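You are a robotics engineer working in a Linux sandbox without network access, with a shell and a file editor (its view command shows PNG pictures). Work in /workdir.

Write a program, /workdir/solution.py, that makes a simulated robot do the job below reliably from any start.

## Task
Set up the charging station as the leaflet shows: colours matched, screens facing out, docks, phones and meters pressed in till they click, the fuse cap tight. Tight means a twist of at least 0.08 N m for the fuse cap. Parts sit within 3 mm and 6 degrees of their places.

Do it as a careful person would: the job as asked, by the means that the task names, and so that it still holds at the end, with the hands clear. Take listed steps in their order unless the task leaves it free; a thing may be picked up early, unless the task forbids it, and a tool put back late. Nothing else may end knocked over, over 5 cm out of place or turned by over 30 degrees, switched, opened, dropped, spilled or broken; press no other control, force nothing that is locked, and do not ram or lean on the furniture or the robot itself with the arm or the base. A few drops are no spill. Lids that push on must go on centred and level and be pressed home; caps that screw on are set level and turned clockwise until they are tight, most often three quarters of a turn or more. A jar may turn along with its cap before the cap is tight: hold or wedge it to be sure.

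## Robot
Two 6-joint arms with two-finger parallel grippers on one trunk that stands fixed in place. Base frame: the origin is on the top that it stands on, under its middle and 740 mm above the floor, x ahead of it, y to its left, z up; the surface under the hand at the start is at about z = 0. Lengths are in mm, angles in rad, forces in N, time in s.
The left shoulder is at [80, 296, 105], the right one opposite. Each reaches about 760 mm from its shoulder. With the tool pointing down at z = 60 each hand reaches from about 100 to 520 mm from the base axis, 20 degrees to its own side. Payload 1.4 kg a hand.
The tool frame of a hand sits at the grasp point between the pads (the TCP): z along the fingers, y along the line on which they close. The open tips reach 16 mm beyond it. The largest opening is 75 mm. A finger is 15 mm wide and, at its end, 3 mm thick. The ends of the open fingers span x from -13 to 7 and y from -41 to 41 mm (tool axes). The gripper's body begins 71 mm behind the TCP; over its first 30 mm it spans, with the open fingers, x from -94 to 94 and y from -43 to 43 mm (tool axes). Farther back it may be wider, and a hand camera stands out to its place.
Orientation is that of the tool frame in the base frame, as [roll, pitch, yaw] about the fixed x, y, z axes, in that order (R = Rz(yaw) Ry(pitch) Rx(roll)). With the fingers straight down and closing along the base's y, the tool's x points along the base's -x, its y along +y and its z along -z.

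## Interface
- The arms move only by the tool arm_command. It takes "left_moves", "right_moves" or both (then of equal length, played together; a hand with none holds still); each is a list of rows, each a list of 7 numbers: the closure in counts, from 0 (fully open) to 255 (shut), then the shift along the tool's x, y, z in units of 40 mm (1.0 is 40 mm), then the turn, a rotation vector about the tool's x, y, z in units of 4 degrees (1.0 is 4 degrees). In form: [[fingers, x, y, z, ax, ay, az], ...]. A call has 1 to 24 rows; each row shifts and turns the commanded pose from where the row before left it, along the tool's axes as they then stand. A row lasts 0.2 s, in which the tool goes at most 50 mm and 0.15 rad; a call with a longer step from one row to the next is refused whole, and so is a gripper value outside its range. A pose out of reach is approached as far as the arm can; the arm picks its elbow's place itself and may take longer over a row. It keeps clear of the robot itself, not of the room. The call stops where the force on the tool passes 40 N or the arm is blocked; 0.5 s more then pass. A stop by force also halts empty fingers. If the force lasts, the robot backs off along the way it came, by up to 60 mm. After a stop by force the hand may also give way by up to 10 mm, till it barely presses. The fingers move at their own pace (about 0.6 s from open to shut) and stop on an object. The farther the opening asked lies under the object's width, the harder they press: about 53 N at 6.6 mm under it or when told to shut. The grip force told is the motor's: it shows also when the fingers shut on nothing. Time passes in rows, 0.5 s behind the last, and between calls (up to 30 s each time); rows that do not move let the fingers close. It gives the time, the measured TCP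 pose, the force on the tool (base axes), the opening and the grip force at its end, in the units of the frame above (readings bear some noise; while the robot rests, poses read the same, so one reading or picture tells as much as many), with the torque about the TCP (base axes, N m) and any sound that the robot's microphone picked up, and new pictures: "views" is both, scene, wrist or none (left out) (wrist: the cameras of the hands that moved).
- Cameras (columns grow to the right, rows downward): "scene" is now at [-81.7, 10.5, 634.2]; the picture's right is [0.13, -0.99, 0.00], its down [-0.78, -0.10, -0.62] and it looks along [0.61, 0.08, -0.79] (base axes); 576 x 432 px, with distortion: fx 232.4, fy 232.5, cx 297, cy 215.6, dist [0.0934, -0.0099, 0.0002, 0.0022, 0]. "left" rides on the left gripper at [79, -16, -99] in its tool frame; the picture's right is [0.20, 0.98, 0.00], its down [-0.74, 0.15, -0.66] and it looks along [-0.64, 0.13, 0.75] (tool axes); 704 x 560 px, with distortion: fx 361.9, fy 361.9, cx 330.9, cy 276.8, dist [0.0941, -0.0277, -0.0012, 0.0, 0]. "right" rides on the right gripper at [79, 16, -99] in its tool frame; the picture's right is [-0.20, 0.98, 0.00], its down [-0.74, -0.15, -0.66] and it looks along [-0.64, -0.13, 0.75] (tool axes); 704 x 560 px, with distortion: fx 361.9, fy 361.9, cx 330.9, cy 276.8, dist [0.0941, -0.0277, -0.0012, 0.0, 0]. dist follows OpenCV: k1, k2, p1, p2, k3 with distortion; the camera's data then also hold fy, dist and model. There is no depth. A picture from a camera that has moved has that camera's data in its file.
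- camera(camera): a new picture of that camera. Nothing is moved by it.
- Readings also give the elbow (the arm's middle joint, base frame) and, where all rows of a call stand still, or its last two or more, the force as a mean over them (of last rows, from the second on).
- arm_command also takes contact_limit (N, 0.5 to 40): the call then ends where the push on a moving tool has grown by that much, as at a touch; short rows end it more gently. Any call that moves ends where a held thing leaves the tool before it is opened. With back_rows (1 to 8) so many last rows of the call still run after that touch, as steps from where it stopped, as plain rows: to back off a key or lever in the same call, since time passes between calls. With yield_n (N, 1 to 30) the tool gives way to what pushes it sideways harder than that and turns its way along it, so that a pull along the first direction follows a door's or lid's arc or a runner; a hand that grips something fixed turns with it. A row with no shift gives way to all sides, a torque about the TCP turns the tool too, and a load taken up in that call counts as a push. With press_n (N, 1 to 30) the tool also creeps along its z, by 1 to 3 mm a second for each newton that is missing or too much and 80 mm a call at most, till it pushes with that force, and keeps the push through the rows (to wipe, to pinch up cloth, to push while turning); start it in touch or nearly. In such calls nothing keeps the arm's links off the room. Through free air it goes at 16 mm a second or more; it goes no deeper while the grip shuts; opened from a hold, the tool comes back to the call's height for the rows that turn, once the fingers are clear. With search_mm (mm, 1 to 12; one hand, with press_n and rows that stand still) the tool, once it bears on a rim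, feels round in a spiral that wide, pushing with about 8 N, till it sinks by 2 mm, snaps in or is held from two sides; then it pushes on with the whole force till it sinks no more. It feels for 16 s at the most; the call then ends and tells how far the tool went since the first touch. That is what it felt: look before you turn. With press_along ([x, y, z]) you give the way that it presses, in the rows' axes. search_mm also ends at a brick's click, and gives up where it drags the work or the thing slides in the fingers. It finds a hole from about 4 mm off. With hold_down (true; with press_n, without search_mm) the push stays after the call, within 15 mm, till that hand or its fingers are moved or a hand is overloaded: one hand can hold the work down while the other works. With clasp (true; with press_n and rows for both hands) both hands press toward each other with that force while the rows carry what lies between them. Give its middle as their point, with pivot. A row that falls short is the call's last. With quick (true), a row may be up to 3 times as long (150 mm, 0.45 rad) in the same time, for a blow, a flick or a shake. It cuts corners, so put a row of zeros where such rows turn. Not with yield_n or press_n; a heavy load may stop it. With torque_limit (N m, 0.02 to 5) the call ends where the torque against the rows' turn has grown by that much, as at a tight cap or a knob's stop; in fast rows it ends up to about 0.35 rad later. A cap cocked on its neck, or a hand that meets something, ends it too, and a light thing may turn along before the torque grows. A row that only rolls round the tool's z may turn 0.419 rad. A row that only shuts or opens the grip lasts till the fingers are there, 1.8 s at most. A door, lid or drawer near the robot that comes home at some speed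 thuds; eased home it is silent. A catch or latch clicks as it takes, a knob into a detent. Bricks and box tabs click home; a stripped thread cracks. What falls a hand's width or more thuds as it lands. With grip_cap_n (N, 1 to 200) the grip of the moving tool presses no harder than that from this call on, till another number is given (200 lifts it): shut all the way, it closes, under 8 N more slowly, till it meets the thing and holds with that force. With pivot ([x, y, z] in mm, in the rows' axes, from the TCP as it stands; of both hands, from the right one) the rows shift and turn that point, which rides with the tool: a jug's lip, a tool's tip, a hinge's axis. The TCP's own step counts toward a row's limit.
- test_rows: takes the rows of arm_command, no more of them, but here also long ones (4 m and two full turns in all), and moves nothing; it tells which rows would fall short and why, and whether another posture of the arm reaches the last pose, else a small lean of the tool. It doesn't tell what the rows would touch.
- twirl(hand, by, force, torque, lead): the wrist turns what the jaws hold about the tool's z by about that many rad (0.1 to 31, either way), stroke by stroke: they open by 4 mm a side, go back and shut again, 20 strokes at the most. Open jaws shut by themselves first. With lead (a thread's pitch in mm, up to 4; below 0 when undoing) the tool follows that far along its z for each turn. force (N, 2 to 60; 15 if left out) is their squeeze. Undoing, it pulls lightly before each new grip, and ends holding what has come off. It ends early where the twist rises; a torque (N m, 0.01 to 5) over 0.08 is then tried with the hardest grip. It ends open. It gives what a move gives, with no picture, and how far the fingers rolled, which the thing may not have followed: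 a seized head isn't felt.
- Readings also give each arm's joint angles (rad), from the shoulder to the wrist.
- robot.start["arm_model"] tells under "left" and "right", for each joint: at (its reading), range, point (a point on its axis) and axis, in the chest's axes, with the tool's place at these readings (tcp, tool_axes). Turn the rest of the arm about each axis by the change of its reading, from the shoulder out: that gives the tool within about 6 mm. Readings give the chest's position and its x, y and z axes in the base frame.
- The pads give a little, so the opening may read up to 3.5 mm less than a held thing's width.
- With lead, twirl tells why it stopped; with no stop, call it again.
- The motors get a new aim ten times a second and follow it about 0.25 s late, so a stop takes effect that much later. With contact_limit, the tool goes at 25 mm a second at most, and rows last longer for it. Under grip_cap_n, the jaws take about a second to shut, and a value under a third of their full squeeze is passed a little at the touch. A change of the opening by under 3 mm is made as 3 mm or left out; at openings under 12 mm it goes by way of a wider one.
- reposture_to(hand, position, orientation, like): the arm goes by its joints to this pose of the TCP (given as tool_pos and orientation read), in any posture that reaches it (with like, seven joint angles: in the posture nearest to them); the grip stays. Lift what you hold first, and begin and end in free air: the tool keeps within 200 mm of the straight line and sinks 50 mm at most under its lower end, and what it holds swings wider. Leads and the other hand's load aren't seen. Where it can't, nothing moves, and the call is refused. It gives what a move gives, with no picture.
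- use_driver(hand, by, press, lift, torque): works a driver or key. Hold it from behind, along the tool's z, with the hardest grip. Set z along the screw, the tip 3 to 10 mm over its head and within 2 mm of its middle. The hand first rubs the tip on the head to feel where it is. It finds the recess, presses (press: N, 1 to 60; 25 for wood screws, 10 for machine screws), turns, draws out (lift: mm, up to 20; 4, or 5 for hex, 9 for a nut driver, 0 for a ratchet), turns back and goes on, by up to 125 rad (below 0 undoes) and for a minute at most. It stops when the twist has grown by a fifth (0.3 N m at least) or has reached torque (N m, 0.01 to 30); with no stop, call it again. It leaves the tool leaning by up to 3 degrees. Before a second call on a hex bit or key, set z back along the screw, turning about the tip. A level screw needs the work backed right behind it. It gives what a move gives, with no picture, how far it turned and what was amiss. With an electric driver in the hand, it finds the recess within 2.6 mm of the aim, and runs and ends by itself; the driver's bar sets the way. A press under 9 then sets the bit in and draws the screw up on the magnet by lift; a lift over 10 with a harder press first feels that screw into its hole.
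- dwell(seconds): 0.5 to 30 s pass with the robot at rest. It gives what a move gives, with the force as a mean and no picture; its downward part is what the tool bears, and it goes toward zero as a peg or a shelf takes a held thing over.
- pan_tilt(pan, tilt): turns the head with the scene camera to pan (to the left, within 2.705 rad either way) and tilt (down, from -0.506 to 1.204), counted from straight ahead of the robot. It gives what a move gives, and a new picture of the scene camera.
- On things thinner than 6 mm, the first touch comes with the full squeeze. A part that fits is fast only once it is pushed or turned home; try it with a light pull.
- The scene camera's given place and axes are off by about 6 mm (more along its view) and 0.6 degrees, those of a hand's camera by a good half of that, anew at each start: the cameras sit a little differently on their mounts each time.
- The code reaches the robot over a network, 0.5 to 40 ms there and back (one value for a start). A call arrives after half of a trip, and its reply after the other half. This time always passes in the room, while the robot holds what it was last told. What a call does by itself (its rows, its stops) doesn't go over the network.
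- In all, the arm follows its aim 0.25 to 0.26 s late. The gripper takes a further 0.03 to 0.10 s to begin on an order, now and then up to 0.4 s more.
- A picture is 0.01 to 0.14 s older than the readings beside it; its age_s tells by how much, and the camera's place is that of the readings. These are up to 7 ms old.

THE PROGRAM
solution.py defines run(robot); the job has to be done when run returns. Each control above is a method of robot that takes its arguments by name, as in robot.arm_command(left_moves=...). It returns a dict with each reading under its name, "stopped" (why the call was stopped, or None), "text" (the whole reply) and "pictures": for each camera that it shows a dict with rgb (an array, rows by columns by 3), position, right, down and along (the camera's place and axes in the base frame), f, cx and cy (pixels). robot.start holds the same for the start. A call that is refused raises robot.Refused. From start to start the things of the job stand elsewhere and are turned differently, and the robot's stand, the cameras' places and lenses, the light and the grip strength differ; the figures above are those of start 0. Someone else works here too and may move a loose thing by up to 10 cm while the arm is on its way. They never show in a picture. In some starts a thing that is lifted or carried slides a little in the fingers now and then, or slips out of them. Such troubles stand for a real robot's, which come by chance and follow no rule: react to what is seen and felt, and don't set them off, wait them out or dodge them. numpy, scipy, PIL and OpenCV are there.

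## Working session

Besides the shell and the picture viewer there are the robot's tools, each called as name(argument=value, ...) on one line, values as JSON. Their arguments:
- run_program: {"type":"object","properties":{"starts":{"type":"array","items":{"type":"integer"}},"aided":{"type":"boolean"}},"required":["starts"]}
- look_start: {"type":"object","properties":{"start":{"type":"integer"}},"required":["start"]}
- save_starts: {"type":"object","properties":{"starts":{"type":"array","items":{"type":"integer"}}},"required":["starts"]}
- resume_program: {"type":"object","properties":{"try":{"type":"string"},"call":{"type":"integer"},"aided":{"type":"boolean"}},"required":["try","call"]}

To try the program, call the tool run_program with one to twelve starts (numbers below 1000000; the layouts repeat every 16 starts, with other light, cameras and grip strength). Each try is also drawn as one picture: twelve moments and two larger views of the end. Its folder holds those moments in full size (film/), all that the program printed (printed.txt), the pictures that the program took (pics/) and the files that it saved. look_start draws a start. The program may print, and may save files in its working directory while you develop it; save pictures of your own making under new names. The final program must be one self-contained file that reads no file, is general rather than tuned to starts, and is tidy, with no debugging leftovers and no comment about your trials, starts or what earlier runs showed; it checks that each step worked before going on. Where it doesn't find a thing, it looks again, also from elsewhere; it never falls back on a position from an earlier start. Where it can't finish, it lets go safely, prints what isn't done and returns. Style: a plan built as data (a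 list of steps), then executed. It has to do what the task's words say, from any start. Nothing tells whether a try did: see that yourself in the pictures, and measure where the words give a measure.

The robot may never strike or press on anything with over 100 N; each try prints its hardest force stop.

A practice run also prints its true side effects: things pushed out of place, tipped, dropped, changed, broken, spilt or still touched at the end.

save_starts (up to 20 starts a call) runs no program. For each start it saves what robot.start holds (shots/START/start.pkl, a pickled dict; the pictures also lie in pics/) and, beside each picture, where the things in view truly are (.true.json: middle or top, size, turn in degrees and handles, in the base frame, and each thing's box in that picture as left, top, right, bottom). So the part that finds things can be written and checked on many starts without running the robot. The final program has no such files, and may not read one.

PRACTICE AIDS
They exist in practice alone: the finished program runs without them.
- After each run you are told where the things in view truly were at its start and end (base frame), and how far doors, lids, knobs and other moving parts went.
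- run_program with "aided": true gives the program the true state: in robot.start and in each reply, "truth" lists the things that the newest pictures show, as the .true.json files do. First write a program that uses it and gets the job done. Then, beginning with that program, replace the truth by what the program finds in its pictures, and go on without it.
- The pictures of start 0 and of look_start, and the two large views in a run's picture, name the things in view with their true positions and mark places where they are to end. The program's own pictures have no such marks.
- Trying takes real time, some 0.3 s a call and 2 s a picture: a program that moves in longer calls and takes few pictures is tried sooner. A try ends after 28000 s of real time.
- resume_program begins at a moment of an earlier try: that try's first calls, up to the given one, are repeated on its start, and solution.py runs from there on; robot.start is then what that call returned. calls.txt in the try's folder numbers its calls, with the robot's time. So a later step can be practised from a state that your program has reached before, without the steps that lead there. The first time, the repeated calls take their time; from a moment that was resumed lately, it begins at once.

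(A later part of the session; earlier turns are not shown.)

```bash
cd /workdir && cat src/35_spot.py src/40_chain.py src/45_arm.py
```

```text
# ---------------------------------------------------------------- spotting things in a wide view

BENCH = np.array([[40, -520], [680, 720]])


def colour_maps(view):
    """For each kind of surface, how much each pixel looks like it."""
    if not hasattr(view, "maps"):
        r, g, b = np.log(view.image + 0.03).transpose(2, 0, 1)
        u, v, bright = r - g, b - g, view.image.max(2)
        ramp = lambda x, low, high: np.clip((x - low) / (high - low), 0, 1).astype(np.float32)
        maps = {"red": ramp(u - 0.7 * abs(v), 0.15, 0.45), "yellow": ramp(-v - 2.5 * abs(u - 0.17), 0.15, 0.5),
                "green": ramp(np.minimum(-0.62 * u, -v), 0.07, 0.22), "blue": ramp(np.minimum(v, 0.25 - u), 0.21, 0.38)}
        maps["colour"] = np.max(list(maps.values()), 0)
        maps["dark"] = ramp(-bright, -0.48, -0.3) * (1 - maps["colour"])
        maps["white"] = ramp(bright, 0.4, 0.62) * ramp(-np.hypot(u, v), -0.25, -0.12)
        maps["ground"] = (1 - maps["dark"]) * (1 - maps["colour"])
        view.maps = maps
    return view.maps


def station_sketch():
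    patches = [(HOUSING.solids[0].points, "white"), (box((-43.2, -43), (-183, 147), (-28, -7)).points, "dark")]
    for bay, y in BAYS.items():
        patches += [(box((17, 45), (y - 20, y + 20), 0.1).points, "dark"), (box(7, (y - 27, y + 27), 0.1).points, bay)]
    return patches


def rack_sketch(kind):
    """Coloured patches, the farthest first, that look like a full rack from the robot's side."""
    (a, b, h), feet = RACKS[kind]
    contents = {"phone": [(box(5, 29, (24, 124)), "colour"), (box((-5.2, -5), 24, (24, 117)), None)],
                "rest": [(box(2, 25, (20, 85)), "white")],
                "meter": [(box(6, 12, (12, 62)), "white"), (box((-6.2, -6), 9, (18, 55)), None)]}[kind]
    patches = [(box(a + 14, b + 14, (0, h)).points, "ground"), (box(a + 4, b + 4, (0, h + 3)).points, None),
               (box(a, b, (0, h)).points, "dark")]
    return patches + [(solid.points + foot, look) for foot in feet[3::-1] for solid, look in contents]


def match_sketch(view, patches, T, reach):
    """Slides a sketch drawn at T over the picture. Gives the best score and the pose that goes with it."""
    outlines = [view.project(apply(T, points)) for points, _ in patches]
    low = np.floor(np.concatenate(outlines).min(0)).astype(int)
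    size = np.ceil(np.concatenate(outlines).max(0)).astype(int) - low + 1
    if size.max() > 1.2 * view.size.max():
        return 0.0, T
    looks = sorted({look for _, look in patches if look})
    canvas = np.zeros(size[::-1], np.uint8)
    for outline, (_, look) in zip(outlines, patches):
        hull = cv2.convexHull(np.rint((outline - low) * 8).astype(np.int32))
        cv2.fillConvexPoly(canvas, hull, looks.index(look) + 1 if look else 0, shift=3)
    window = np.float32([[1, 0, reach - low[0]], [0, 1, reach - low[1]]])
    score = np.zeros((2 * reach + 1, 2 * reach + 1))
    for k, look in enumerate(looks):
        mask = (canvas == k + 1).astype(np.float32)
        area = cv2.warpAffine(colour_maps(view)[look], window, tuple(size + 2 * reach), flags=cv2.INTER_NEAREST)
        score += np.log(0.05 + cv2.matchTemplate(area, mask, cv2.TM_CCORR).clip(0) / max(mask.sum(), 1)) / len(looks)
    _, best, _, at = cv2.minMaxLoc(score)
    return np.exp(best), pose(view.on_level(view.project(T[:3, 3]) + at - reach, T[2, 3])[0], T[:3, :3])


def spot_sketch(view, patches, level, yaws, around=None):
    """The best few poses of a sketch anywhere on the bench, or near a point, the best first."""
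    cell = int(view.focus[0] / 6)
    uv = np.mgrid[cell // 2:view.size[0]:cell, cell // 2:view.size[1]:cell].reshape(2, -1).T
    spots = view.on_level(uv, level)
    spots = spots[((spots[:, :2] > BENCH[0] + (60, 0)) & (spots[:, :2] < BENCH[1] - (90, 0))).all(1)]
    if around is not None:
        spots = spots[norm(spots[:, :2] - around[:2]) < 220]
    tries, found = [match_sketch(view, patches, flat_pose(*spot, yaw), cell // 2 + 3)
                    for spot in spots for yaw in np.radians(yaws)], []
    while tries and len(found) < 4:
        best = max(tries, key=lambda t: t[0])
        tries = [t for t in tries if norm(t[1][:3, 3] - best[1][:3, 3]) > 30]
        for turn in (0.16, 0.08, 0.04):
            best = max((match_sketch(view, patches, best[1] @ pose(R=rot(Z, k * turn)), 5) for k in (-1, 0, 1)), key=lambda t: t[0])
        found.append(best)
    return [T for score, T in sorted(found, key=lambda t: -t[0]) if score > 0.3 and T[0, 3] > BENCH[0, 0] + 90]


def spot_blobs(view, look, size, level, known):
    """Places of patches of one look that suit a thing of this size, with scores. known: (points, margin) to leave out."""
    mask = (colour_maps(view)[look] > 0.5).astype(np.uint8)
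    for points, margin in known:
        inside = apply(inv(view.T), points)[:, 2] > 10
        if inside.sum() > 2:
            hull = cv2.convexHull(np.rint(view.project(points[inside])).astype(np.int32))
            cv2.fillConvexPoly(mask, hull, 0)
            cv2.polylines(mask, [hull], True, 0, max(1, int(2 * margin * view.focus[0] / norm(points.mean(0) - view.T[:3, 3]))))
    _, _, stats, middles = cv2.connectedComponentsWithStats(cv2.morphologyEx(mask, cv2.MORPH_OPEN, np.ones((2, 2))))
    found = []
    for (_, _, wide, high, area), uv in zip(stats[1:], middles[1:]):
        spot = view.on_level(uv, level)[0]
        depth = apply(inv(view.T), spot)[2]
        share = area * (depth / view.focus[0] / size) ** 2 * depth / norm(spot - view.T[:3, 3])
        if (spot[:2] > BENCH[0]).all() and (spot[:2] < BENCH[1]).all() and 0.04 < share < 2.5:
            found.append((np.exp(-abs(np.log(share))) * min(1, area / max(wide, high) ** 2 / 0.5), spot))
    return sorted(found, key=lambda f: -f[0])

# ---------------------------------------------------------------- kinematics

JOINTS = [0, 1, 3, 4, 5, 6]


class Chain:
    """The six joints of one arm. Every method takes a stack of joint angles or poses."""

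    def __init__(self, start, side):
        model = start["arm_model"][side]
        axes, origin = np.array(start["chest axes"]), np.array(start["chest position"])
        self.home, self.range = np.array(model["at"])[JOINTS], np.array(model["range"])[JOINTS]
        self.points = np.array(model["point"])[JOINTS] @ axes + origin
        self.axes = unit(np.array(model["axis"])[JOINTS] @ axes)
        self.tool = pose(np.array(model["tcp"]) @ axes + origin,
                         Rotation.from_matrix((np.array(model["tool_axes"]) @ axes).T).as_matrix())
        p, a = self.points, self.axes
        wrist = p[5] + a[5] * ((p[4] - p[5]) @ a[5])
        self.wrist, self.roll_axis = apply(inv(self.tool), wrist), a[5] @ self.tool[:3, :3]
        self.bearing = np.arctan2(-a[1, 0], a[1, 1])
        self.links = [self.in_plane(v, self.bearing) for v in np.diff([*p[:4], wrist], axis=0)]
        self.bend_axis = self.in_plane(a[4], self.bearing)
        self.handed = np.sign(np.cross(a[1], a[5]) @ a[4])

    @staticmethod
    def in_plane(v, bearing):
        return v[..., 0] * np.cos(bearing) + v[..., 1] * np.sin(bearing) - 1j * v[..., 2]

    def forward(self, q):
        """The tool's poses, and a point on each joint's axis with that axis."""
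        q = np.atleast_2d(q)
        R, shift, points, axes = np.eye(3)[None], np.zeros((1, 3)), [], []
        for p, a, angle in zip(self.points, self.axes, (q - self.home).T):
            at = R @ p + shift
            R = R @ rot(a, angle)
            shift = at - R @ p
            points.append(R @ p + shift)
            axes.append(R @ a)
        T = np.tile(np.eye(4), (len(q), 1, 1))
        T[:, :3, :3], T[:, :3, 3] = R, shift
        return T @ self.tool, np.stack(points, 1), np.stack(axes, 1)

    def jacobian(self, q, at=(0, 0, 0)):
        """Shift of a point of the tool and turn of the tool, in base axes, for each joint."""
        T, points, axes = self.forward(q)
        lever = (T[:, :3, :3] @ np.asarray(at, float) + T[:, :3, 3])[:, None] - points
        return np.concatenate([np.cross(axes, lever), axes], 2).transpose(0, 2, 1)

    def own_weight(self, q):
        """Torque of the arm's weight about each joint, in N m."""
        T, p, axes = self.forward(q)
        on_tool = [T[:, :3, :3] @ v + T[:, :3, 3] for v in (self.wrist, self.wrist * (1, 1, 0.55))]
        masses = zip((1.3, 1.0, 0.45, 0.4, 0.7), [(p[:, 1] + p[:, 2]) / 2, (p[:, 2] + p[:, 3]) / 2, p[:, 4], *on_tool])
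        return sum((np.cross(centre[:, None] - p, -9.81e-3 * kg * Z) * axes).sum(2) * (np.arange(6) <= k + 1)
                   for k, (kg, centre) in enumerate(masses))

    def inverse(self, T):
        """Joint angles, elbow up, and by how much they stay within their ranges (below 0: out of reach)."""
        T = np.reshape(T, (-1, 4, 4))
        R, a = T[:, :3, :3], self.axes
        shoulder, upper, fore, hand = self.links
        wrist = T[:, :3, 3] + R @ self.wrist - self.points[0]
        bearing = np.arctan2(wrist[:, 1], wrist[:, 0])
        across = np.stack([-np.sin(bearing), np.cos(bearing), 0 * bearing], 1)
        pitch = np.angle(self.in_plane(self.handed * np.cross(across, R @ self.roll_axis), bearing) / self.bend_axis)
        span = self.in_plane(wrist, bearing) - hand * np.exp(1j * pitch) - shoulder
        cosine = (abs(span) ** 2 - abs(upper) ** 2 - abs(fore) ** 2) / (2 * abs(upper * fore))
        elbow = np.arccos(np.clip(cosine, -1, 1)) - np.angle(fore / upper)
        lift = np.angle(span / (upper + fore * np.exp(1j * elbow)))
        swing = bearing - self.bearing
        rest = (rot(Z, swing) @ rot(a[1], pitch)).transpose(0, 2, 1) @ R @ self.tool[:3, :3].T
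        v = rest @ a[5]
        bend = np.arctan2(v @ np.cross(a[4], a[5]), v @ a[5])
        v = rot(a[4], -bend) @ rest @ a[4]
        roll = np.arctan2(v @ np.cross(a[5], a[4]), v @ a[4])
        q = self.home + np.stack([swing * a[0, 2], lift, elbow, pitch - lift - elbow, bend, roll], 1)
        q = self.range.mean(1) + wrap(q - self.range.mean(1))
        return q, np.where(abs(cosine) < 1, self.margin(q), np.minimum(self.margin(q), 1 - abs(cosine)))

    def margin(self, q):
        return np.minimum(q - self.range[:, 0], self.range[:, 1] - q).min(-1)


def tool_axes(yaw, tilt):
    """Fingers down, heading along yaw and tipped forward by tilt (both in degrees)."""
    return rot(Z, np.radians(yaw)) @ rot(Y, -np.radians(tilt)) @ DOWN

# ---------------------------------------------------------------- moving an arm

STIFFNESS = np.array([78, 78, 78, 10, 10, 10.0])
STICTION = np.array([5, 21, 14, 15, 12, 12]) / 2000
SAG = np.array([0, 1, 5, 10, 5, 5]) / 1000
BACKLASH = np.array([3.3, 0.8, 0.4, 1.1, 2.4, 2.1]) / 1000
WIDEST = 75.0
PINCH = np.array([-1.0, 0.0, 6.0])


class Arm:
    """One arm. q is what its motors read and aim what they were told; errors turn q into the true angles."""

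    def __init__(self, robot, side):
        self.robot, self.side, self.chain = robot, side, Chain(robot.start, side)
        self.errors = np.array([np.zeros(6), SAG, BACKLASH, np.zeros(6)])
        self.lags = np.array([-STICTION, STICTION])
        self.slack, self.closure, self.sounds = np.zeros(6), 0.0, []
        self.held, self.in_hand = None, None
        self.read(robot.start)
        self.aim, self.adrift = self.q.copy(), False
        self.gains = View(robot.start["pictures"][side]).gains
        self.nominal_mount = inv(self.chain.forward(self.q)[0][0]) @ View(robot.start["pictures"][side]).T
        self.mount, self.mount_support = self.nominal_mount, 0.5
        self.parked = self.solve(pose((220, 380 if side == "left" else -320, 280), tool_axes(15 * (side == "left"), 45)))[0][0]

    def read(self, reply):
        self.reply = reply
        value = lambda name: np.array(reply[f"{self.side}_{name}"], float)
        q = value("joint angles")[JOINTS]
        told = pose(value("tool_pos"), Rotation.from_euler("xyz", value("orientation")).as_matrix())
        T, noise = self.chain.forward(q)[0][0], np.repeat([0.12, 0.0006], 3)
        J = self.chain.jacobian(q)[0] / noise[:, None]
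        miss = (gap(T, told).reshape(2, 3) @ T[:3, :3].T).ravel() / noise
        self.q = q + np.linalg.solve(J.T @ J + np.eye(6) / 0.0006 ** 2, J.T @ miss)
        self.opening, self.force = float(value("finger_gap")), value("contact_force")

    def error_terms(self, q, slack):
        """What each kind of error (offset, sag, backlash, local rest) is multiplied with."""
        q = np.atleast_2d(q)
        return np.stack([np.ones_like(q), self.chain.own_weight(q), -slack + 0 * q, np.ones_like(q)], 1)

    def true_angles(self, q, slack):
        return q + (self.error_terms(q, slack) * self.errors).sum(1)

    def motor_angles(self, true, slack=0.0):
        return true - (self.error_terms(true, slack) * self.errors).sum(1)

    @property
    def angles(self):
        return self.true_angles(self.q, self.slack)[0]

    @property
    def tool(self):
        return self.chain.forward(self.angles)[0][0]

    def blinds(self):
        """What hides things from the hand's camera, as (shape, pose in the hand, margin)."""
        hand = [(finger_shape(round(self.opening)) + PALM, np.eye(4), 1.5)]
        return hand + [(self.held.shape, self.in_hand, 1.5)] if self.held else hand

    def solve(self, T):
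        """True joint angles for tool poses, and how far their motors stay from the ends of their ranges."""
        true, margin = self.chain.inverse(T)
        return true, np.minimum(margin + 0.02, self.chain.margin(true - self.errors[0]))

    def send(self, aims, opening=None, look=False, **options):
        """Plays one row for each of the aims. Gives why the arm was stopped, if it was."""
        if opening is not None:
            self.closure = float(np.clip(255 * (1 - opening / WIDEST), 0, 255))
        aims = np.clip(aims, self.chain.range[:, 0] + 0.004, self.chain.range[:, 1] - 0.004)
        for first in range(0, len(aims), 24):
            part = aims[first:first + 24]
            poses = self.chain.forward(np.r_[[self.aim], part])[0]
            rows = [[self.closure, *(gap(A, B) / np.repeat([40, np.radians(4)], 3)).tolist()]
                    for A, B in zip(poses, poses[1:])]
            views = "wrist" if look and first + 24 >= len(aims) else "none"
            before = self.q
            self.take(self.robot.arm_command(**{self.side + "_moves": rows}, views=views, **options))
            stopped = self.reply["stopped"] or ("out of reach" if "out of reach" in self.reply["text"] else None)
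            for aim in part if not stopped else []:
                dragged = np.clip(before, aim - self.lags[1], aim - self.lags[0])
                self.slack, before = np.clip(self.slack + (dragged - before) / 0.003, -1, 1), dragged
            self.aim = self.q.copy() if stopped else part[-1]
            if stopped:
                self.adrift = True
                return stopped
        return None

    def take(self, reply):
        self.read(reply)
        self.sounds += [line for line in reply["text"].lower().splitlines() if line.startswith("sound")]

    def rows(self, path, pace=1.0):
        """Aims along a path of aims, at a share of full speed, starting and ending gently."""
        path = np.asarray(path)
        pieces = np.maximum(np.ceil(abs(np.diff(path, axis=0)).max(1) / 0.03).astype(int), 1)
        path = np.concatenate([np.linspace(a, b, n, endpoint=False) for a, b, n in zip(path, path[1:], pieces)] + [path[-1:]])
        T = self.chain.forward(path)[0]
        turn = Rotation.from_matrix(T[:-1, :3, :3].transpose(0, 2, 1) @ T[1:, :3, :3]).magnitude()
        cost = np.max([norm(np.diff(T[:, :3, 3], axis=0)) / 45, turn / 0.135, abs(np.diff(path, axis=0)).max(1) / 0.2], 0)
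        cost = np.r_[0, np.cumsum(cost + 1e-9)]
        for count in itertools.count(1):
            speeds = np.minimum(pace, np.minimum(0.4 * np.arange(1, count + 1), 0.12 * 2.2 ** np.arange(count)[::-1].clip(0, 9)))
            if speeds.sum() >= cost[-1]:
                marks = np.cumsum(speeds) / speeds.sum() * cost[-1]
                return np.stack([np.interp(marks, cost, column) for column in path.T], 1)

    def follow(self, path, pace=1.0, **options):
        """Moves through true joint angles, each motor leading by as much as friction holds it back."""
        path = self.rows(np.r_[[self.angles], np.reshape(path, (-1, 6))], 0.85 * pace)
        slack, trail, aims = self.slack, self.angles, []
        for true, base in zip(path, self.motor_angles(path)):
            moves = abs(true - trail) > 0.0008
            slack, trail = np.where(moves, np.sign(true - trail), slack), np.where(moves, true, trail)
            aims.append((base + slack * self.errors[2], slack))
        started = abs(path - self.angles).cumsum(0) > 0.0008
        now = self.aim - self.q
        lags = np.array([np.minimum(self.lags[0], now), np.maximum(self.lags[1], now)])
        lags = np.clip(lags, -2.5 * STICTION - 0.005, 2.5 * STICTION + 0.005)
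        aims = [np.where(going, motor + np.where(way > 0, lags[1], lags[0]), self.q + self.lags.mean(0))
                for (motor, way), going in zip(aims, started)]
        return self.play(aims, **options)

    def play(self, aims, rest=1, free=True, **options):
        """Sends aims, splitting steps that are too long, and learns each motor's friction from the outcome."""
        T = self.chain.forward(np.r_[[self.aim], aims])[0]
        steps = [gap(A, B) for A, B in zip(T, T[1:])]
        counts = [int(max(norm(d[:3]) / 48, norm(d[3:]) / 0.143)) + 1 for d in steps]
        aims = np.concatenate([np.linspace(a, b, n + 1)[1:] for a, b, n in zip([self.aim, *aims], aims, counts)])
        before = self.q
        stopped = self.send(np.r_[aims, np.tile(aims[-1], (rest, 1))], **options)
        if free and not stopped:
            moved = (abs(self.q - before) > 0.002) & (abs(self.slack) == 1)
            for way in (0, 1):
                these = moved & ((self.slack > 0) == way)
                lag = np.clip((self.aim - self.q) * self.slack, -0.003, 2.5 * STICTION + 0.005) * self.slack
                self.lags[way, these] += 0.6 * (lag - self.lags[way])[these]
        return stopped

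    def line(self, goal):
        """Joint angles along the straight way of the tool to a pose."""
        here = self.tool
        count = int(max(norm(gap(here, goal)[:3]) / 12, norm(gap(here, goal)[3:]) / 0.1)) + 1
        return self.solve([between(here, goal, (k + 1) / count) for k in range(count)])[0]

    def reach(self, goal, point=PINCH, within=0.5):
        """Goes slowly to a nearby pose, and makes up for what is missing, as measured at a point of the tool."""
        for _ in range(4):
            if self.follow(self.line(goal), 0.25):
                break
            miss = gap(goal @ pose(point), self.tool @ pose(point))
            if norm(miss[:3]) < within and norm(miss[3:]) < 0.012 + within / 100:
                break

    def press(self, goal, force, point, rows=4):
        """Aims at a pose and, beyond it, as far as makes a point of the tool push down with a force."""
        true = self.solve(goal)[0][0]
        torque = self.chain.jacobian(true, point)[0, :3].T @ (-force * Z / 1000)
        aim = self.motor_angles(true)[0] + self.lags.mean(0) + (1 / STIFFNESS + self.errors[1]) * torque
        aim += np.tanh(torque / 0.3) * np.diff(self.lags, axis=0)[0] / 2
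        return self.play(np.linspace(self.aim, aim, rows + 1)[1:], free=False)

    def set_fingers(self, opening, **options):
        return self.send([self.aim], opening, **options)

    def regain(self):
        """Gives the motors a known aim again after a stop. Only in free air."""
        if self.adrift:
            like = self.reply[f"{self.side}_joint angles"]
            self.take(self.robot.reposture_to(hand=self.side, position=self.reply[f"{self.side}_tool_pos"],
                                              orientation=self.reply[f"{self.side}_orientation"], like=like))
            self.aim, self.adrift = np.array(like)[JOINTS], False
```

```bash
cd /workdir && cat src/50_survey.py src/55_room.py src/60_route.py
```

```text
# ---------------------------------------------------------------- calibration

ERROR_DOUBT = np.array([[45, 40, 30, 45, 45, 70], [0.1, 1.5, 2.5, 6, 6, 3], [1.2, 1, 1, 1.2, 1.2, 1.2], [2.5, 2, 2.5, 4, 4, 4]]) / 1000
HEAD_DOUBT, HEAD_TURN = spread((5, 5, 9), 0.6), spread(1.0, 0.15)


class Survey:
    """A Kalman filter over the errors of both arms and of the head camera, and over the poses of all things."""

    def __init__(self, arms, things):
        self.arms, self.things, self.head = arms, things, np.zeros(6)
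        self.cov = block_diag(*map(self.first_doubt, arms), HEAD_DOUBT, np.zeros((6 * len(things),) * 2))
        sizes = [ERROR_DOUBT.size] * len(arms) + [6] * (len(things) + 1)
        self.slot = {key: np.arange(end - size, end) for key, size, end in zip([*arms, None, *things], sizes, np.cumsum(sizes))}
        self.last = {arm: arm.q for arm in arms}

    @staticmethod
    def first_doubt(arm):
        """The joints may be far off, but in such a way that the fingertips are not."""
        cov = np.diag(ERROR_DOUBT.ravel() ** 2)
        H = np.tile(arm.chain.jacobian(arm.q)[0, :3], 4) * arm.error_terms(arm.q, 0.0).ravel()
        return cov - cov @ H.T @ np.linalg.solve(H @ cov @ H.T + 7 ** 2 * np.eye(3), H @ cov)

    def put(self, thing, T, cov, on=None):
        """Starts afresh with a thing at T, give or take cov. It shares the doubt of what it stands on."""
        own, base = self.slot[thing], self.slot[on]
        A = carry_over(inv(on.T) @ T) if on else np.zeros((6, 6))
        shared = A @ self.cov[base]
        self.cov[own], self.cov[:, own] = shared, shared.T
        self.cov[np.ix_(own, own)] = shared[:, base] @ A.T + cov
        thing.T = T

    def view(self, picture, arm=None):
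        """A view from the head or an arm as it stands. The arm's local error fades with the way that it has gone."""
        view = View(picture, arm.gains if arm else None)
        view.arm = arm
        if arm:
            local, keep = self.slot[arm][-6:], 0.93 * np.exp(-norm(arm.q - self.last[arm]) / 0.6)
            self.cov[local] *= keep
            self.cov[:, local] *= keep
            self.cov[local, local] += (1 - keep ** 2) * ERROR_DOUBT[-1] ** 2
            arm.errors[-1] *= keep
            view.q, view.terms, self.last[arm] = arm.q, arm.error_terms(arm.q, arm.slack)[0], arm.q
        else:
            self.cov[np.ix_(self.slot[None], self.slot[None])] += HEAD_TURN
        self.locate(view)
        return view

    def locate(self, view):
        """Sets the view's pose, and how it moves with each of its errors."""
        arm = view.arm
        if not arm:
            view.T, view.slopes = view.read @ step(self.head), np.eye(6)
            return
        true = view.q + (view.terms * arm.errors).sum(0)
        tool = arm.chain.forward(true)[0][0]
        view.T = tool @ arm.mount
        J = block_diag(view.T[:3, :3].T, view.T[:3, :3].T) @ arm.chain.jacobian(true, arm.mount[:3, 3])[0]
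        view.slopes = np.tile(J, 4) * view.terms.ravel()
        view.blinds = [(shape, tool @ T, grow) for shape, T, grow in arm.blinds()]

    def slopes(self, view, thing):
        """How the pose that a thing has in a view changes with the unknowns."""
        H = np.zeros((6, len(self.cov)))
        H[:, self.slot[view.arm]] = -carry_over(inv(view.T) @ thing.T) @ view.slopes
        H[:, self.slot[thing]] = np.eye(6)
        return H

    def doubt(self, view, thing):
        H = self.slopes(view, thing)
        return H @ self.cov @ H.T

    def sway(self, thing, against):
        """The doubt in mm of a thing's place on the bench, measured from another."""
        H = np.c_[np.eye(6), -carry_over(inv(against.T) @ thing.T)][:2]
        both = np.r_[self.slot[thing], self.slot[against]]
        return np.sqrt(abs(np.trace(H @ self.cov[np.ix_(both, both)] @ H.T)))

    def learn(self, view, thing, fit):
        weight = np.linalg.solve(np.eye(6) + fit.info @ thing.roughness, fit.info)
        seen, done = inv(view.T) @ fit.T, np.zeros(len(self.cov))
        for _ in range(3):
            H = self.slopes(view, thing)
            gain = self.cov @ H.T @ np.linalg.solve(np.eye(6) + weight @ H @ self.cov @ H.T, weight)
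            change = gain @ (gap(thing.T, view.T @ seen) + H @ done) - done
            done += change
            self.head = self.head + change[self.slot[None]]
            for arm in self.arms:
                arm.errors = arm.errors + change[self.slot[arm]].reshape(-1, 6)
            for other in self.things:
                other.T = None if other.T is None else other.T @ step(change[self.slot[other]])
            self.locate(view)
        self.cov -= gain @ H @ self.cov
        self.cov = (self.cov + self.cov.T) / 2

# ---------------------------------------------------------------- things, seats and free space

FREE = 14.0


def block(x, y, z, T=np.eye(4)):
    """A box between the given bounds, as the pose of its middle and its half sizes."""
    low, high = np.array([x, y, z], float).T
    return T @ pose((low + high) / 2), (high - low) / 2


def depth_in(P, T, half):
    """How far points lie outside a box (below 0: inside)."""
    d = abs((P - T[:3, 3].astype(P.dtype)) @ T[:3, :3].astype(P.dtype)) - half.astype(P.dtype)
    out = np.maximum(d, 0)
    return np.sqrt(np.einsum("...k,...k", out, out)) + np.minimum(np.maximum(np.maximum(d[..., 0], d[..., 1]), d[..., 2]), 0)


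def skin(T, half, spacing, radius=0.0):
    """Balls (x, y, z, radius) over the surface of a box."""
    grid = np.array(list(itertools.product(*[np.linspace(-1, 1, int(2 * h / spacing) + 2) for h in half])))
    P = apply(T, grid[abs(grid).max(1) == 1] * half)
    return np.c_[P, np.full(len(P), radius)]


@functools.lru_cache
def hand_balls(side, opening):
    """Groups of balls that cover a hand: each finger, the body and the camera."""
    finger = []
    for z in np.arange(14.5, -60, -4.5):
        far = np.interp(-z, (-14.5, 10.2, 48, 60), (-7, -25, -49, -57))
        thick, spare = np.interp(-z, (-14.5, 10.2, 48, 60), (3, 7.5, 23, 26)), np.interp(-z, (0, 60), (0, 2))
        finger += [(x, thick + opening / 2, z, spare) for x in np.linspace(far, 6.3, int((6.3 - far) / 7) + 2)]
        finger += [(x, opening / 2, z, 0) for x in (far, 6.3)]
    body = skin(*block((-89, 3), (-38, 38), (-100, -68)), 13, 9)
    camera = np.array([87, -16 if side == "left" else 16, -108, 26.0])
    stalk = np.linspace((-20, 0, -130, 15), camera - (0, 0, 0, 11), 7)
    motor = [(-44, 0, z, 42) for z in (-115, -140, -166)]
    return [np.array(finger), np.array(finger) * (1, -1, 1, 1), body, np.r_[[camera], stalk, motor]]


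class Thing:
    """Anything on the bench. T is its pose (None while its place is unknown) and seat what it stands in."""

    def __init__(self, name, kind, shape):
        self.name, self.kind, self.shape = name, kind, shape
        self.T = self.seat = None
        self.blocks = [block(*np.c_[solid.points.min(0), solid.points.max(0)]) for solid in shape.solids]
        if kind == "leaflet":
            self.blocks = [block((-3, 60), (-218, 218), (0, 306), pose(R=rot(Y, np.radians(31.8))))]
        self.corners = np.concatenate([solid.points for solid in shape.solids])
        self.middle = (self.corners.min(0) + self.corners.max(0)) / 2
        self.radius = norm(self.corners - self.middle).max()
        self.balls = np.concatenate([skin(T, half, self.radius / 8 + 2) for T, half in self.blocks])
        self.roughness = spread(0.1, 0.06) if kind == "station" else spread(0.3, np.degrees(0.3 / self.radius))


class Seat:
    """A place for a part on a base thing (None: the bench). The part sinks in by depth and needs a push to click."""

    def __init__(self, base, offset, depth=0.0, play=spread((1.5, 1.5, 0.5), (1, 1, 3)), push=0.0):
        self.base, self.offset, self.depth, self.play, self.push = base, offset, depth, play, push

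    @property
    def T(self):
        return self.base.T @ self.offset if self.base else self.offset

    def turned(self, yaw):
        return Seat(self.base, self.offset @ pose(R=rot(Z, yaw)), self.depth, self.play, self.push)


class Room:
    """What an arm has to keep off. The fixed parts are given from the station, which stands among them."""

    AROUND_STATION = [block((-900, 900), (-900, 900), (-200, -STATION_TOP + MAT)),
                      block((330, 500), (-900, 900), (-50, 900)), block((-900, 500), (-800, -630), (-50, 900)),
                      block((-250, 330), (520, 900), (-50, 70)), block((130, 330), (500, 900), (-50, 230)),
                      block((5, 35), (-218, 182), (-40, -26))]
    AROUND_ROBOT = [block((-130, 55), (-50, 50), (0, 700)), block((10, 105), (255, 345), (0, 140)),
                    block((10, 105), (-345, -255), (0, 140))]

    def __init__(self, arm, others, things, survey):
        self.arm, station = arm, things[0]
        self.blocks = [(None, station.T @ T, half) for T, half in self.AROUND_STATION]
        self.blocks += [(None, T, half) for T, half in self.AROUND_ROBOT]
        self.blocks += [(None, *block((-100, 115), (-70, 70), (-215, 20), other.tool)) for other in others]
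        for thing in things:
            if thing.T is not None:
                grow = np.clip(1.5 * survey.sway(thing, station) - 3, 0, 20) * np.array([1, 1, 0.2])
                self.blocks += [(thing, thing.T @ T, half + grow) for T, half in thing.blocks]

    def with_thing(self, thing, T):
        """The same room with one thing elsewhere."""
        room = copy.copy(self)
        room.blocks = [b for b in self.blocks if b[0] is not thing] + [(thing, T @ B, half) for B, half in thing.blocks]
        return room

    def distance(self, T, balls, without=(), limit=40.0, floor=True):
        """How far a group of balls, at each of the poses T, stays from everything (up to a limit)."""
        out = np.full(len(T), limit)
        middle = (balls[:, :3].min(0) + balls[:, :3].max(0)) / 2
        centres, size = T[:, :3, :3] @ middle + T[:, :3, 3], (norm(balls[:, :3] - middle) + balls[:, 3]).max()
        P = (balls[:, :3] @ T[:, :3, :3].transpose(0, 2, 1) + T[:, None, :3, 3]).astype(np.float32)
        for thing, place, half in self.blocks[not floor:]:
            if thing is None or thing not in without:
                near = depth_in(centres, place, half) < size + out
                if near.any():
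                    out[near] = np.minimum(out[near], (depth_in(P[near], place, half) - balls[:, 3]).min(1))
        return out

    def clearance(self, q, opening, load=None, without=()):
        """How far the arm stays from everything. load: a part and its pose in the hand."""
        T, joints, _ = self.arm.chain.forward(q)
        without = (*without, load[0]) if load else without
        out = np.min([self.distance(T, balls, without) for balls in hand_balls(self.arm.side, round(opening))], 0)
        links = np.stack([joints[:, 2], (joints[:, 2] + joints[:, 3]) / 2, joints[:, 3], joints[:, 4]], 1)
        out = np.minimum(out, np.min([depth_in(links, place, half) for _, place, half in self.blocks], (0, 2)) - 42)
        return np.minimum(out, self.distance(T @ load[1], load[0].balls, without)) if load else out

    def way_out(self, T, opening, load=None, rise=0.0, least=1.0):
        """Tool poses that lead from T, first straight up by rise, into free air; None where there are none."""
        start = shifted(T, rise * Z)
        if rise:
            q, margin = self.arm.solve([shifted(T, h * Z) for h in np.linspace(0, rise, 4)])
            if margin.min() < 0.01 or self.clearance(q, opening, without=load[:1] if load else ()).min() < least:
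                return None
        back = unit((T[:3, 0] - T[:3, 2]) * (1, 1, 0))
        ways = unit([Z, Z + 0.5 * back, -T[:3, 2], Z + 1.2 * back, 0.3 * Z + back])
        lengths = np.arange(0, 130, 6.0)
        q, margin = self.arm.solve([shifted(start, way * length) for way in ways for length in lengths])
        clear = np.where(margin > 0.01, self.clearance(q, opening, load), -9).reshape(len(ways), -1)
        fine = np.minimum.accumulate(clear, 1) >= np.minimum(least, clear[:, :1] - 0.3)
        cost = np.where(fine & (clear > FREE + 2), lengths + 8 * np.arange(len(ways))[:, None], np.inf)
        way, length = np.unravel_index(cost.argmin(), cost.shape)
        return [start, shifted(start, ways[way] * lengths[length])] if np.isfinite(cost.min()) and clear[0, 0] > least - 3 else None

    def passable(self, a, b, opening, load, least):
        count = int(travel(a, b) / 14) + 2
        return all(self.clearance(np.linspace(a, b, count)[part], opening, load).min() > least
                   for part in (slice(count // 2 % 6, None, 6), slice(None)))

    def path(self, a, b, opening, load=None):
        """Joint angles that lead from a to b through free air, by at most two corners; None where there are none."""
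        least = min(FREE, self.clearance([a, b], opening, load).min() - 2)
        if self.passable(a, b, opening, load, least):
            return [b]
        chance, count = np.random.default_rng(0), 260
        T = self.arm.chain.forward(a + (b - a) * chance.uniform(-0.2, 1.2, (count, 1)).clip(0, 1))[0]
        T[:, :3, 3] += chance.normal((-0.6, 0, 1), 0.9, (count, 3)) * chance.uniform(20, 110, (count, 1))
        q, margin = self.arm.solve(T)
        q = np.r_[q[margin > 0.03], self.arm.parked + chance.normal(0, 0.3, (30, 6))]
        q = q[(self.clearance(q, opening, load) > FREE + 8) & (self.arm.chain.margin(q) > 0.03)]
        q = q[np.argsort(travel(a, q) + travel(q, b))]
        first, last = [], []
        for corner in q[:90]:
            ends = [self.passable(corner, end, opening, load, least) for end in (a, b)]
            if all(ends):
                return [corner, b]
            pairs = [(corner, other) for other in last if ends[0]] + [(other, corner) for other in first if ends[1]]
            for one, two in sorted(pairs, key=lambda pair: travel(*pair))[:3]:
                if self.passable(one, two, opening, load, least):
                    return [one, two, b]
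            first, last = first + [corner] * ends[0], last + [corner] * ends[1]
        return None


def travel(a, b):
    """Roughly how far the hand goes between two sets of joint angles, in mm."""
    return norm((b - a) * (450, 420, 380, 260, 200, 130))

# ---------------------------------------------------------------- choosing grips

# For each kind of part: the points where it is pinched, the best tilt of the hand, and its width
# across y and across x where it may be gripped that way.
HANDLING = {
    "fuse": ([(0, 0, 27)], 25, 6.3, None), "cap": ([(0, 0, 13)], 20, 22, None),
    "rest": ([(0, 0, 68), (0, 0, 54), (0, 0, 42)], 24, 50, None), "dock": ([(0, 0, 20), (-4, 0, 20)], 32, 40, 28),
    "phone": ([(0, 0, 102), (0, 0, 88), (0, 0, 74)], 24, 58, None), "meter": ([(0, 0, 48)], 32, 24, None),
}
ROUND = ("fuse", "cap")


class Grip:
    """A way for one arm to hold a part: T is the tool's pose in the part's frame."""

    def __init__(self, arm, T, width, cost):
        self.arm, self.T, self.width, self.cost = arm, T, width, cost
        self.opening = min(width + 11, WIDEST)


def grips_for(kind, arm):
    points, best, wide, deep = HANDLING[kind]
    headings = range(0, 360, 15) if kind in ROUND else range(0, 360, 90 if deep else 180)
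    grips = []
    for heading, tilt, (k, point) in itertools.product(headings, range(0, 70, 4), enumerate(points)):
        T = pose(point, tool_axes(heading, tilt)) @ pose(-PINCH)
        width = deep if deep and heading % 180 else wide
        grips.append(Grip(arm, T, width, ((tilt - best) / 25) ** 2 + 0.1 * k + 0.3 * (width != wide)))
    return grips


def foot_in_sight(grip):
    """Whether the hand's camera sees the foot of a part that is held this way, and what lies just under it."""
    Q = apply(inv(grip.arm.mount) @ inv(grip.T), (0, 0, -8))
    return -Q[1] / Q[2] < 0.68


class Router:
    """Finds the grips, and places for a change of grip, by which a part gets from where it is into a seat."""

    def __init__(self, part, rooms):
        self.part, self.rooms = part, rooms
        self.grips = [grip for arm in rooms for grip in grips_for(part.kind, arm)]
        self.poses = np.array([grip.T for grip in self.grips])

    def reach_costs(self, T, seat):
        """For each grip on the part at T: a cost that grows near the ends of the arm's reach."""
        cost = np.full(len(self.grips), np.inf)
        for arm in self.rooms:
            these = np.array([grip.arm is arm for grip in self.grips])
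            tools = T @ self.poses[these]
            raised = tools.copy()
            raised[:, 2, 3] += seat.depth + 15
            margin = np.minimum(arm.solve(tools)[1], arm.solve(raised)[1])
            cost[these] = np.where(margin > 0.04, np.exp(-margin / 0.12), np.inf)
        return cost

    def crowding(self, T, seat, usable):
        """For each usable grip on the part at T: a cost that grows as the open hand nears other things."""
        cost = np.full(len(self.grips), np.inf)
        for arm, opening in {(grip.arm, grip.opening) for grip in self.grips}:
            these = usable & np.array([grip.arm is arm and grip.opening == opening for grip in self.grips])
            if these.any():
                clear = self.rooms[arm].clearance(arm.solve(T @ self.poses[these])[0], opening, without=[self.part])
                cost[these] = np.where(clear > 1.0, 1.5 * np.exp(-clear / 4), np.inf)
        if seat.base and seat is not self.part.seat:
            cost += [0 if foot_in_sight(grip) else 2.5 for grip in self.grips]
        return cost

    def open_to(self, T, seat, grip):
        """Whether the hand gets to and from the part at T, both empty and loaded."""
        room = self.rooms[grip.arm].with_thing(self.part, T)
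        return bool(room.way_out(T @ grip.T, grip.opening)
                    and room.way_out(T @ grip.T, grip.width, (self.part, inv(grip.T)), seat.depth + 5))

    def route(self, goals, stages=(), hops=1):
        """The cheapest list of (grip, seat) that ends in one of the goal seats, or None."""
        seats = [self.part.seat, *goals, *stages]
        poses = [self.part.T] + [seat.T for seat in seats[1:]]
        costs = np.array([self.reach_costs(T, seat) for T, seat in zip(poses, seats)])
        own = np.array([grip.cost for grip in self.grips])
        looked, opened = set(), set()
        for _ in range(400):
            legs = self.cheapest(costs, own, len(goals), hops)
            if legs is None:
                return None
            visits = [(at, g) for g, *ends in legs for at in ends]
            fresh = [at for at, _ in visits if at not in looked]
            if fresh:
                costs[fresh[0]] += self.crowding(poses[fresh[0]], seats[fresh[0]], np.isfinite(costs[fresh[0]]))
                looked.add(fresh[0])
                continue
            for at, g in visits:
                if (at, g) not in opened and not self.open_to(poses[at], seats[at], self.grips[g]):
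                    costs[at, g] = np.inf
                    break
                opened.add((at, g))
            else:
                return [(self.grips[g], seats[end]) for g, _, end in legs]
        return None

    @staticmethod
    def cheapest(costs, own, goals, hops):
        """Legs (grip, from, to) of the cheapest way from place 0 to one of the places 1 to goals."""
        so_far, history = np.r_[0, np.full(len(costs) - 1, np.inf)], []
        for _ in range(hops):
            picks = so_far[:, None] + costs + own
            puts = picks.min(0) + costs
            history.append((picks.argmin(0), puts.argmin(1)))
            so_far = puts.min(1)
            at, best = 1 + so_far[1:1 + goals].argmin(), so_far[1:1 + goals].min()
            so_far[:1 + goals] = np.inf
        if not np.isfinite(best):
            return None
        legs = []
        for origins, grips in history[::-1]:
            legs.insert(0, (grips[at], origins[grips[at]], at))
            at = legs[0][1]
        return legs
```

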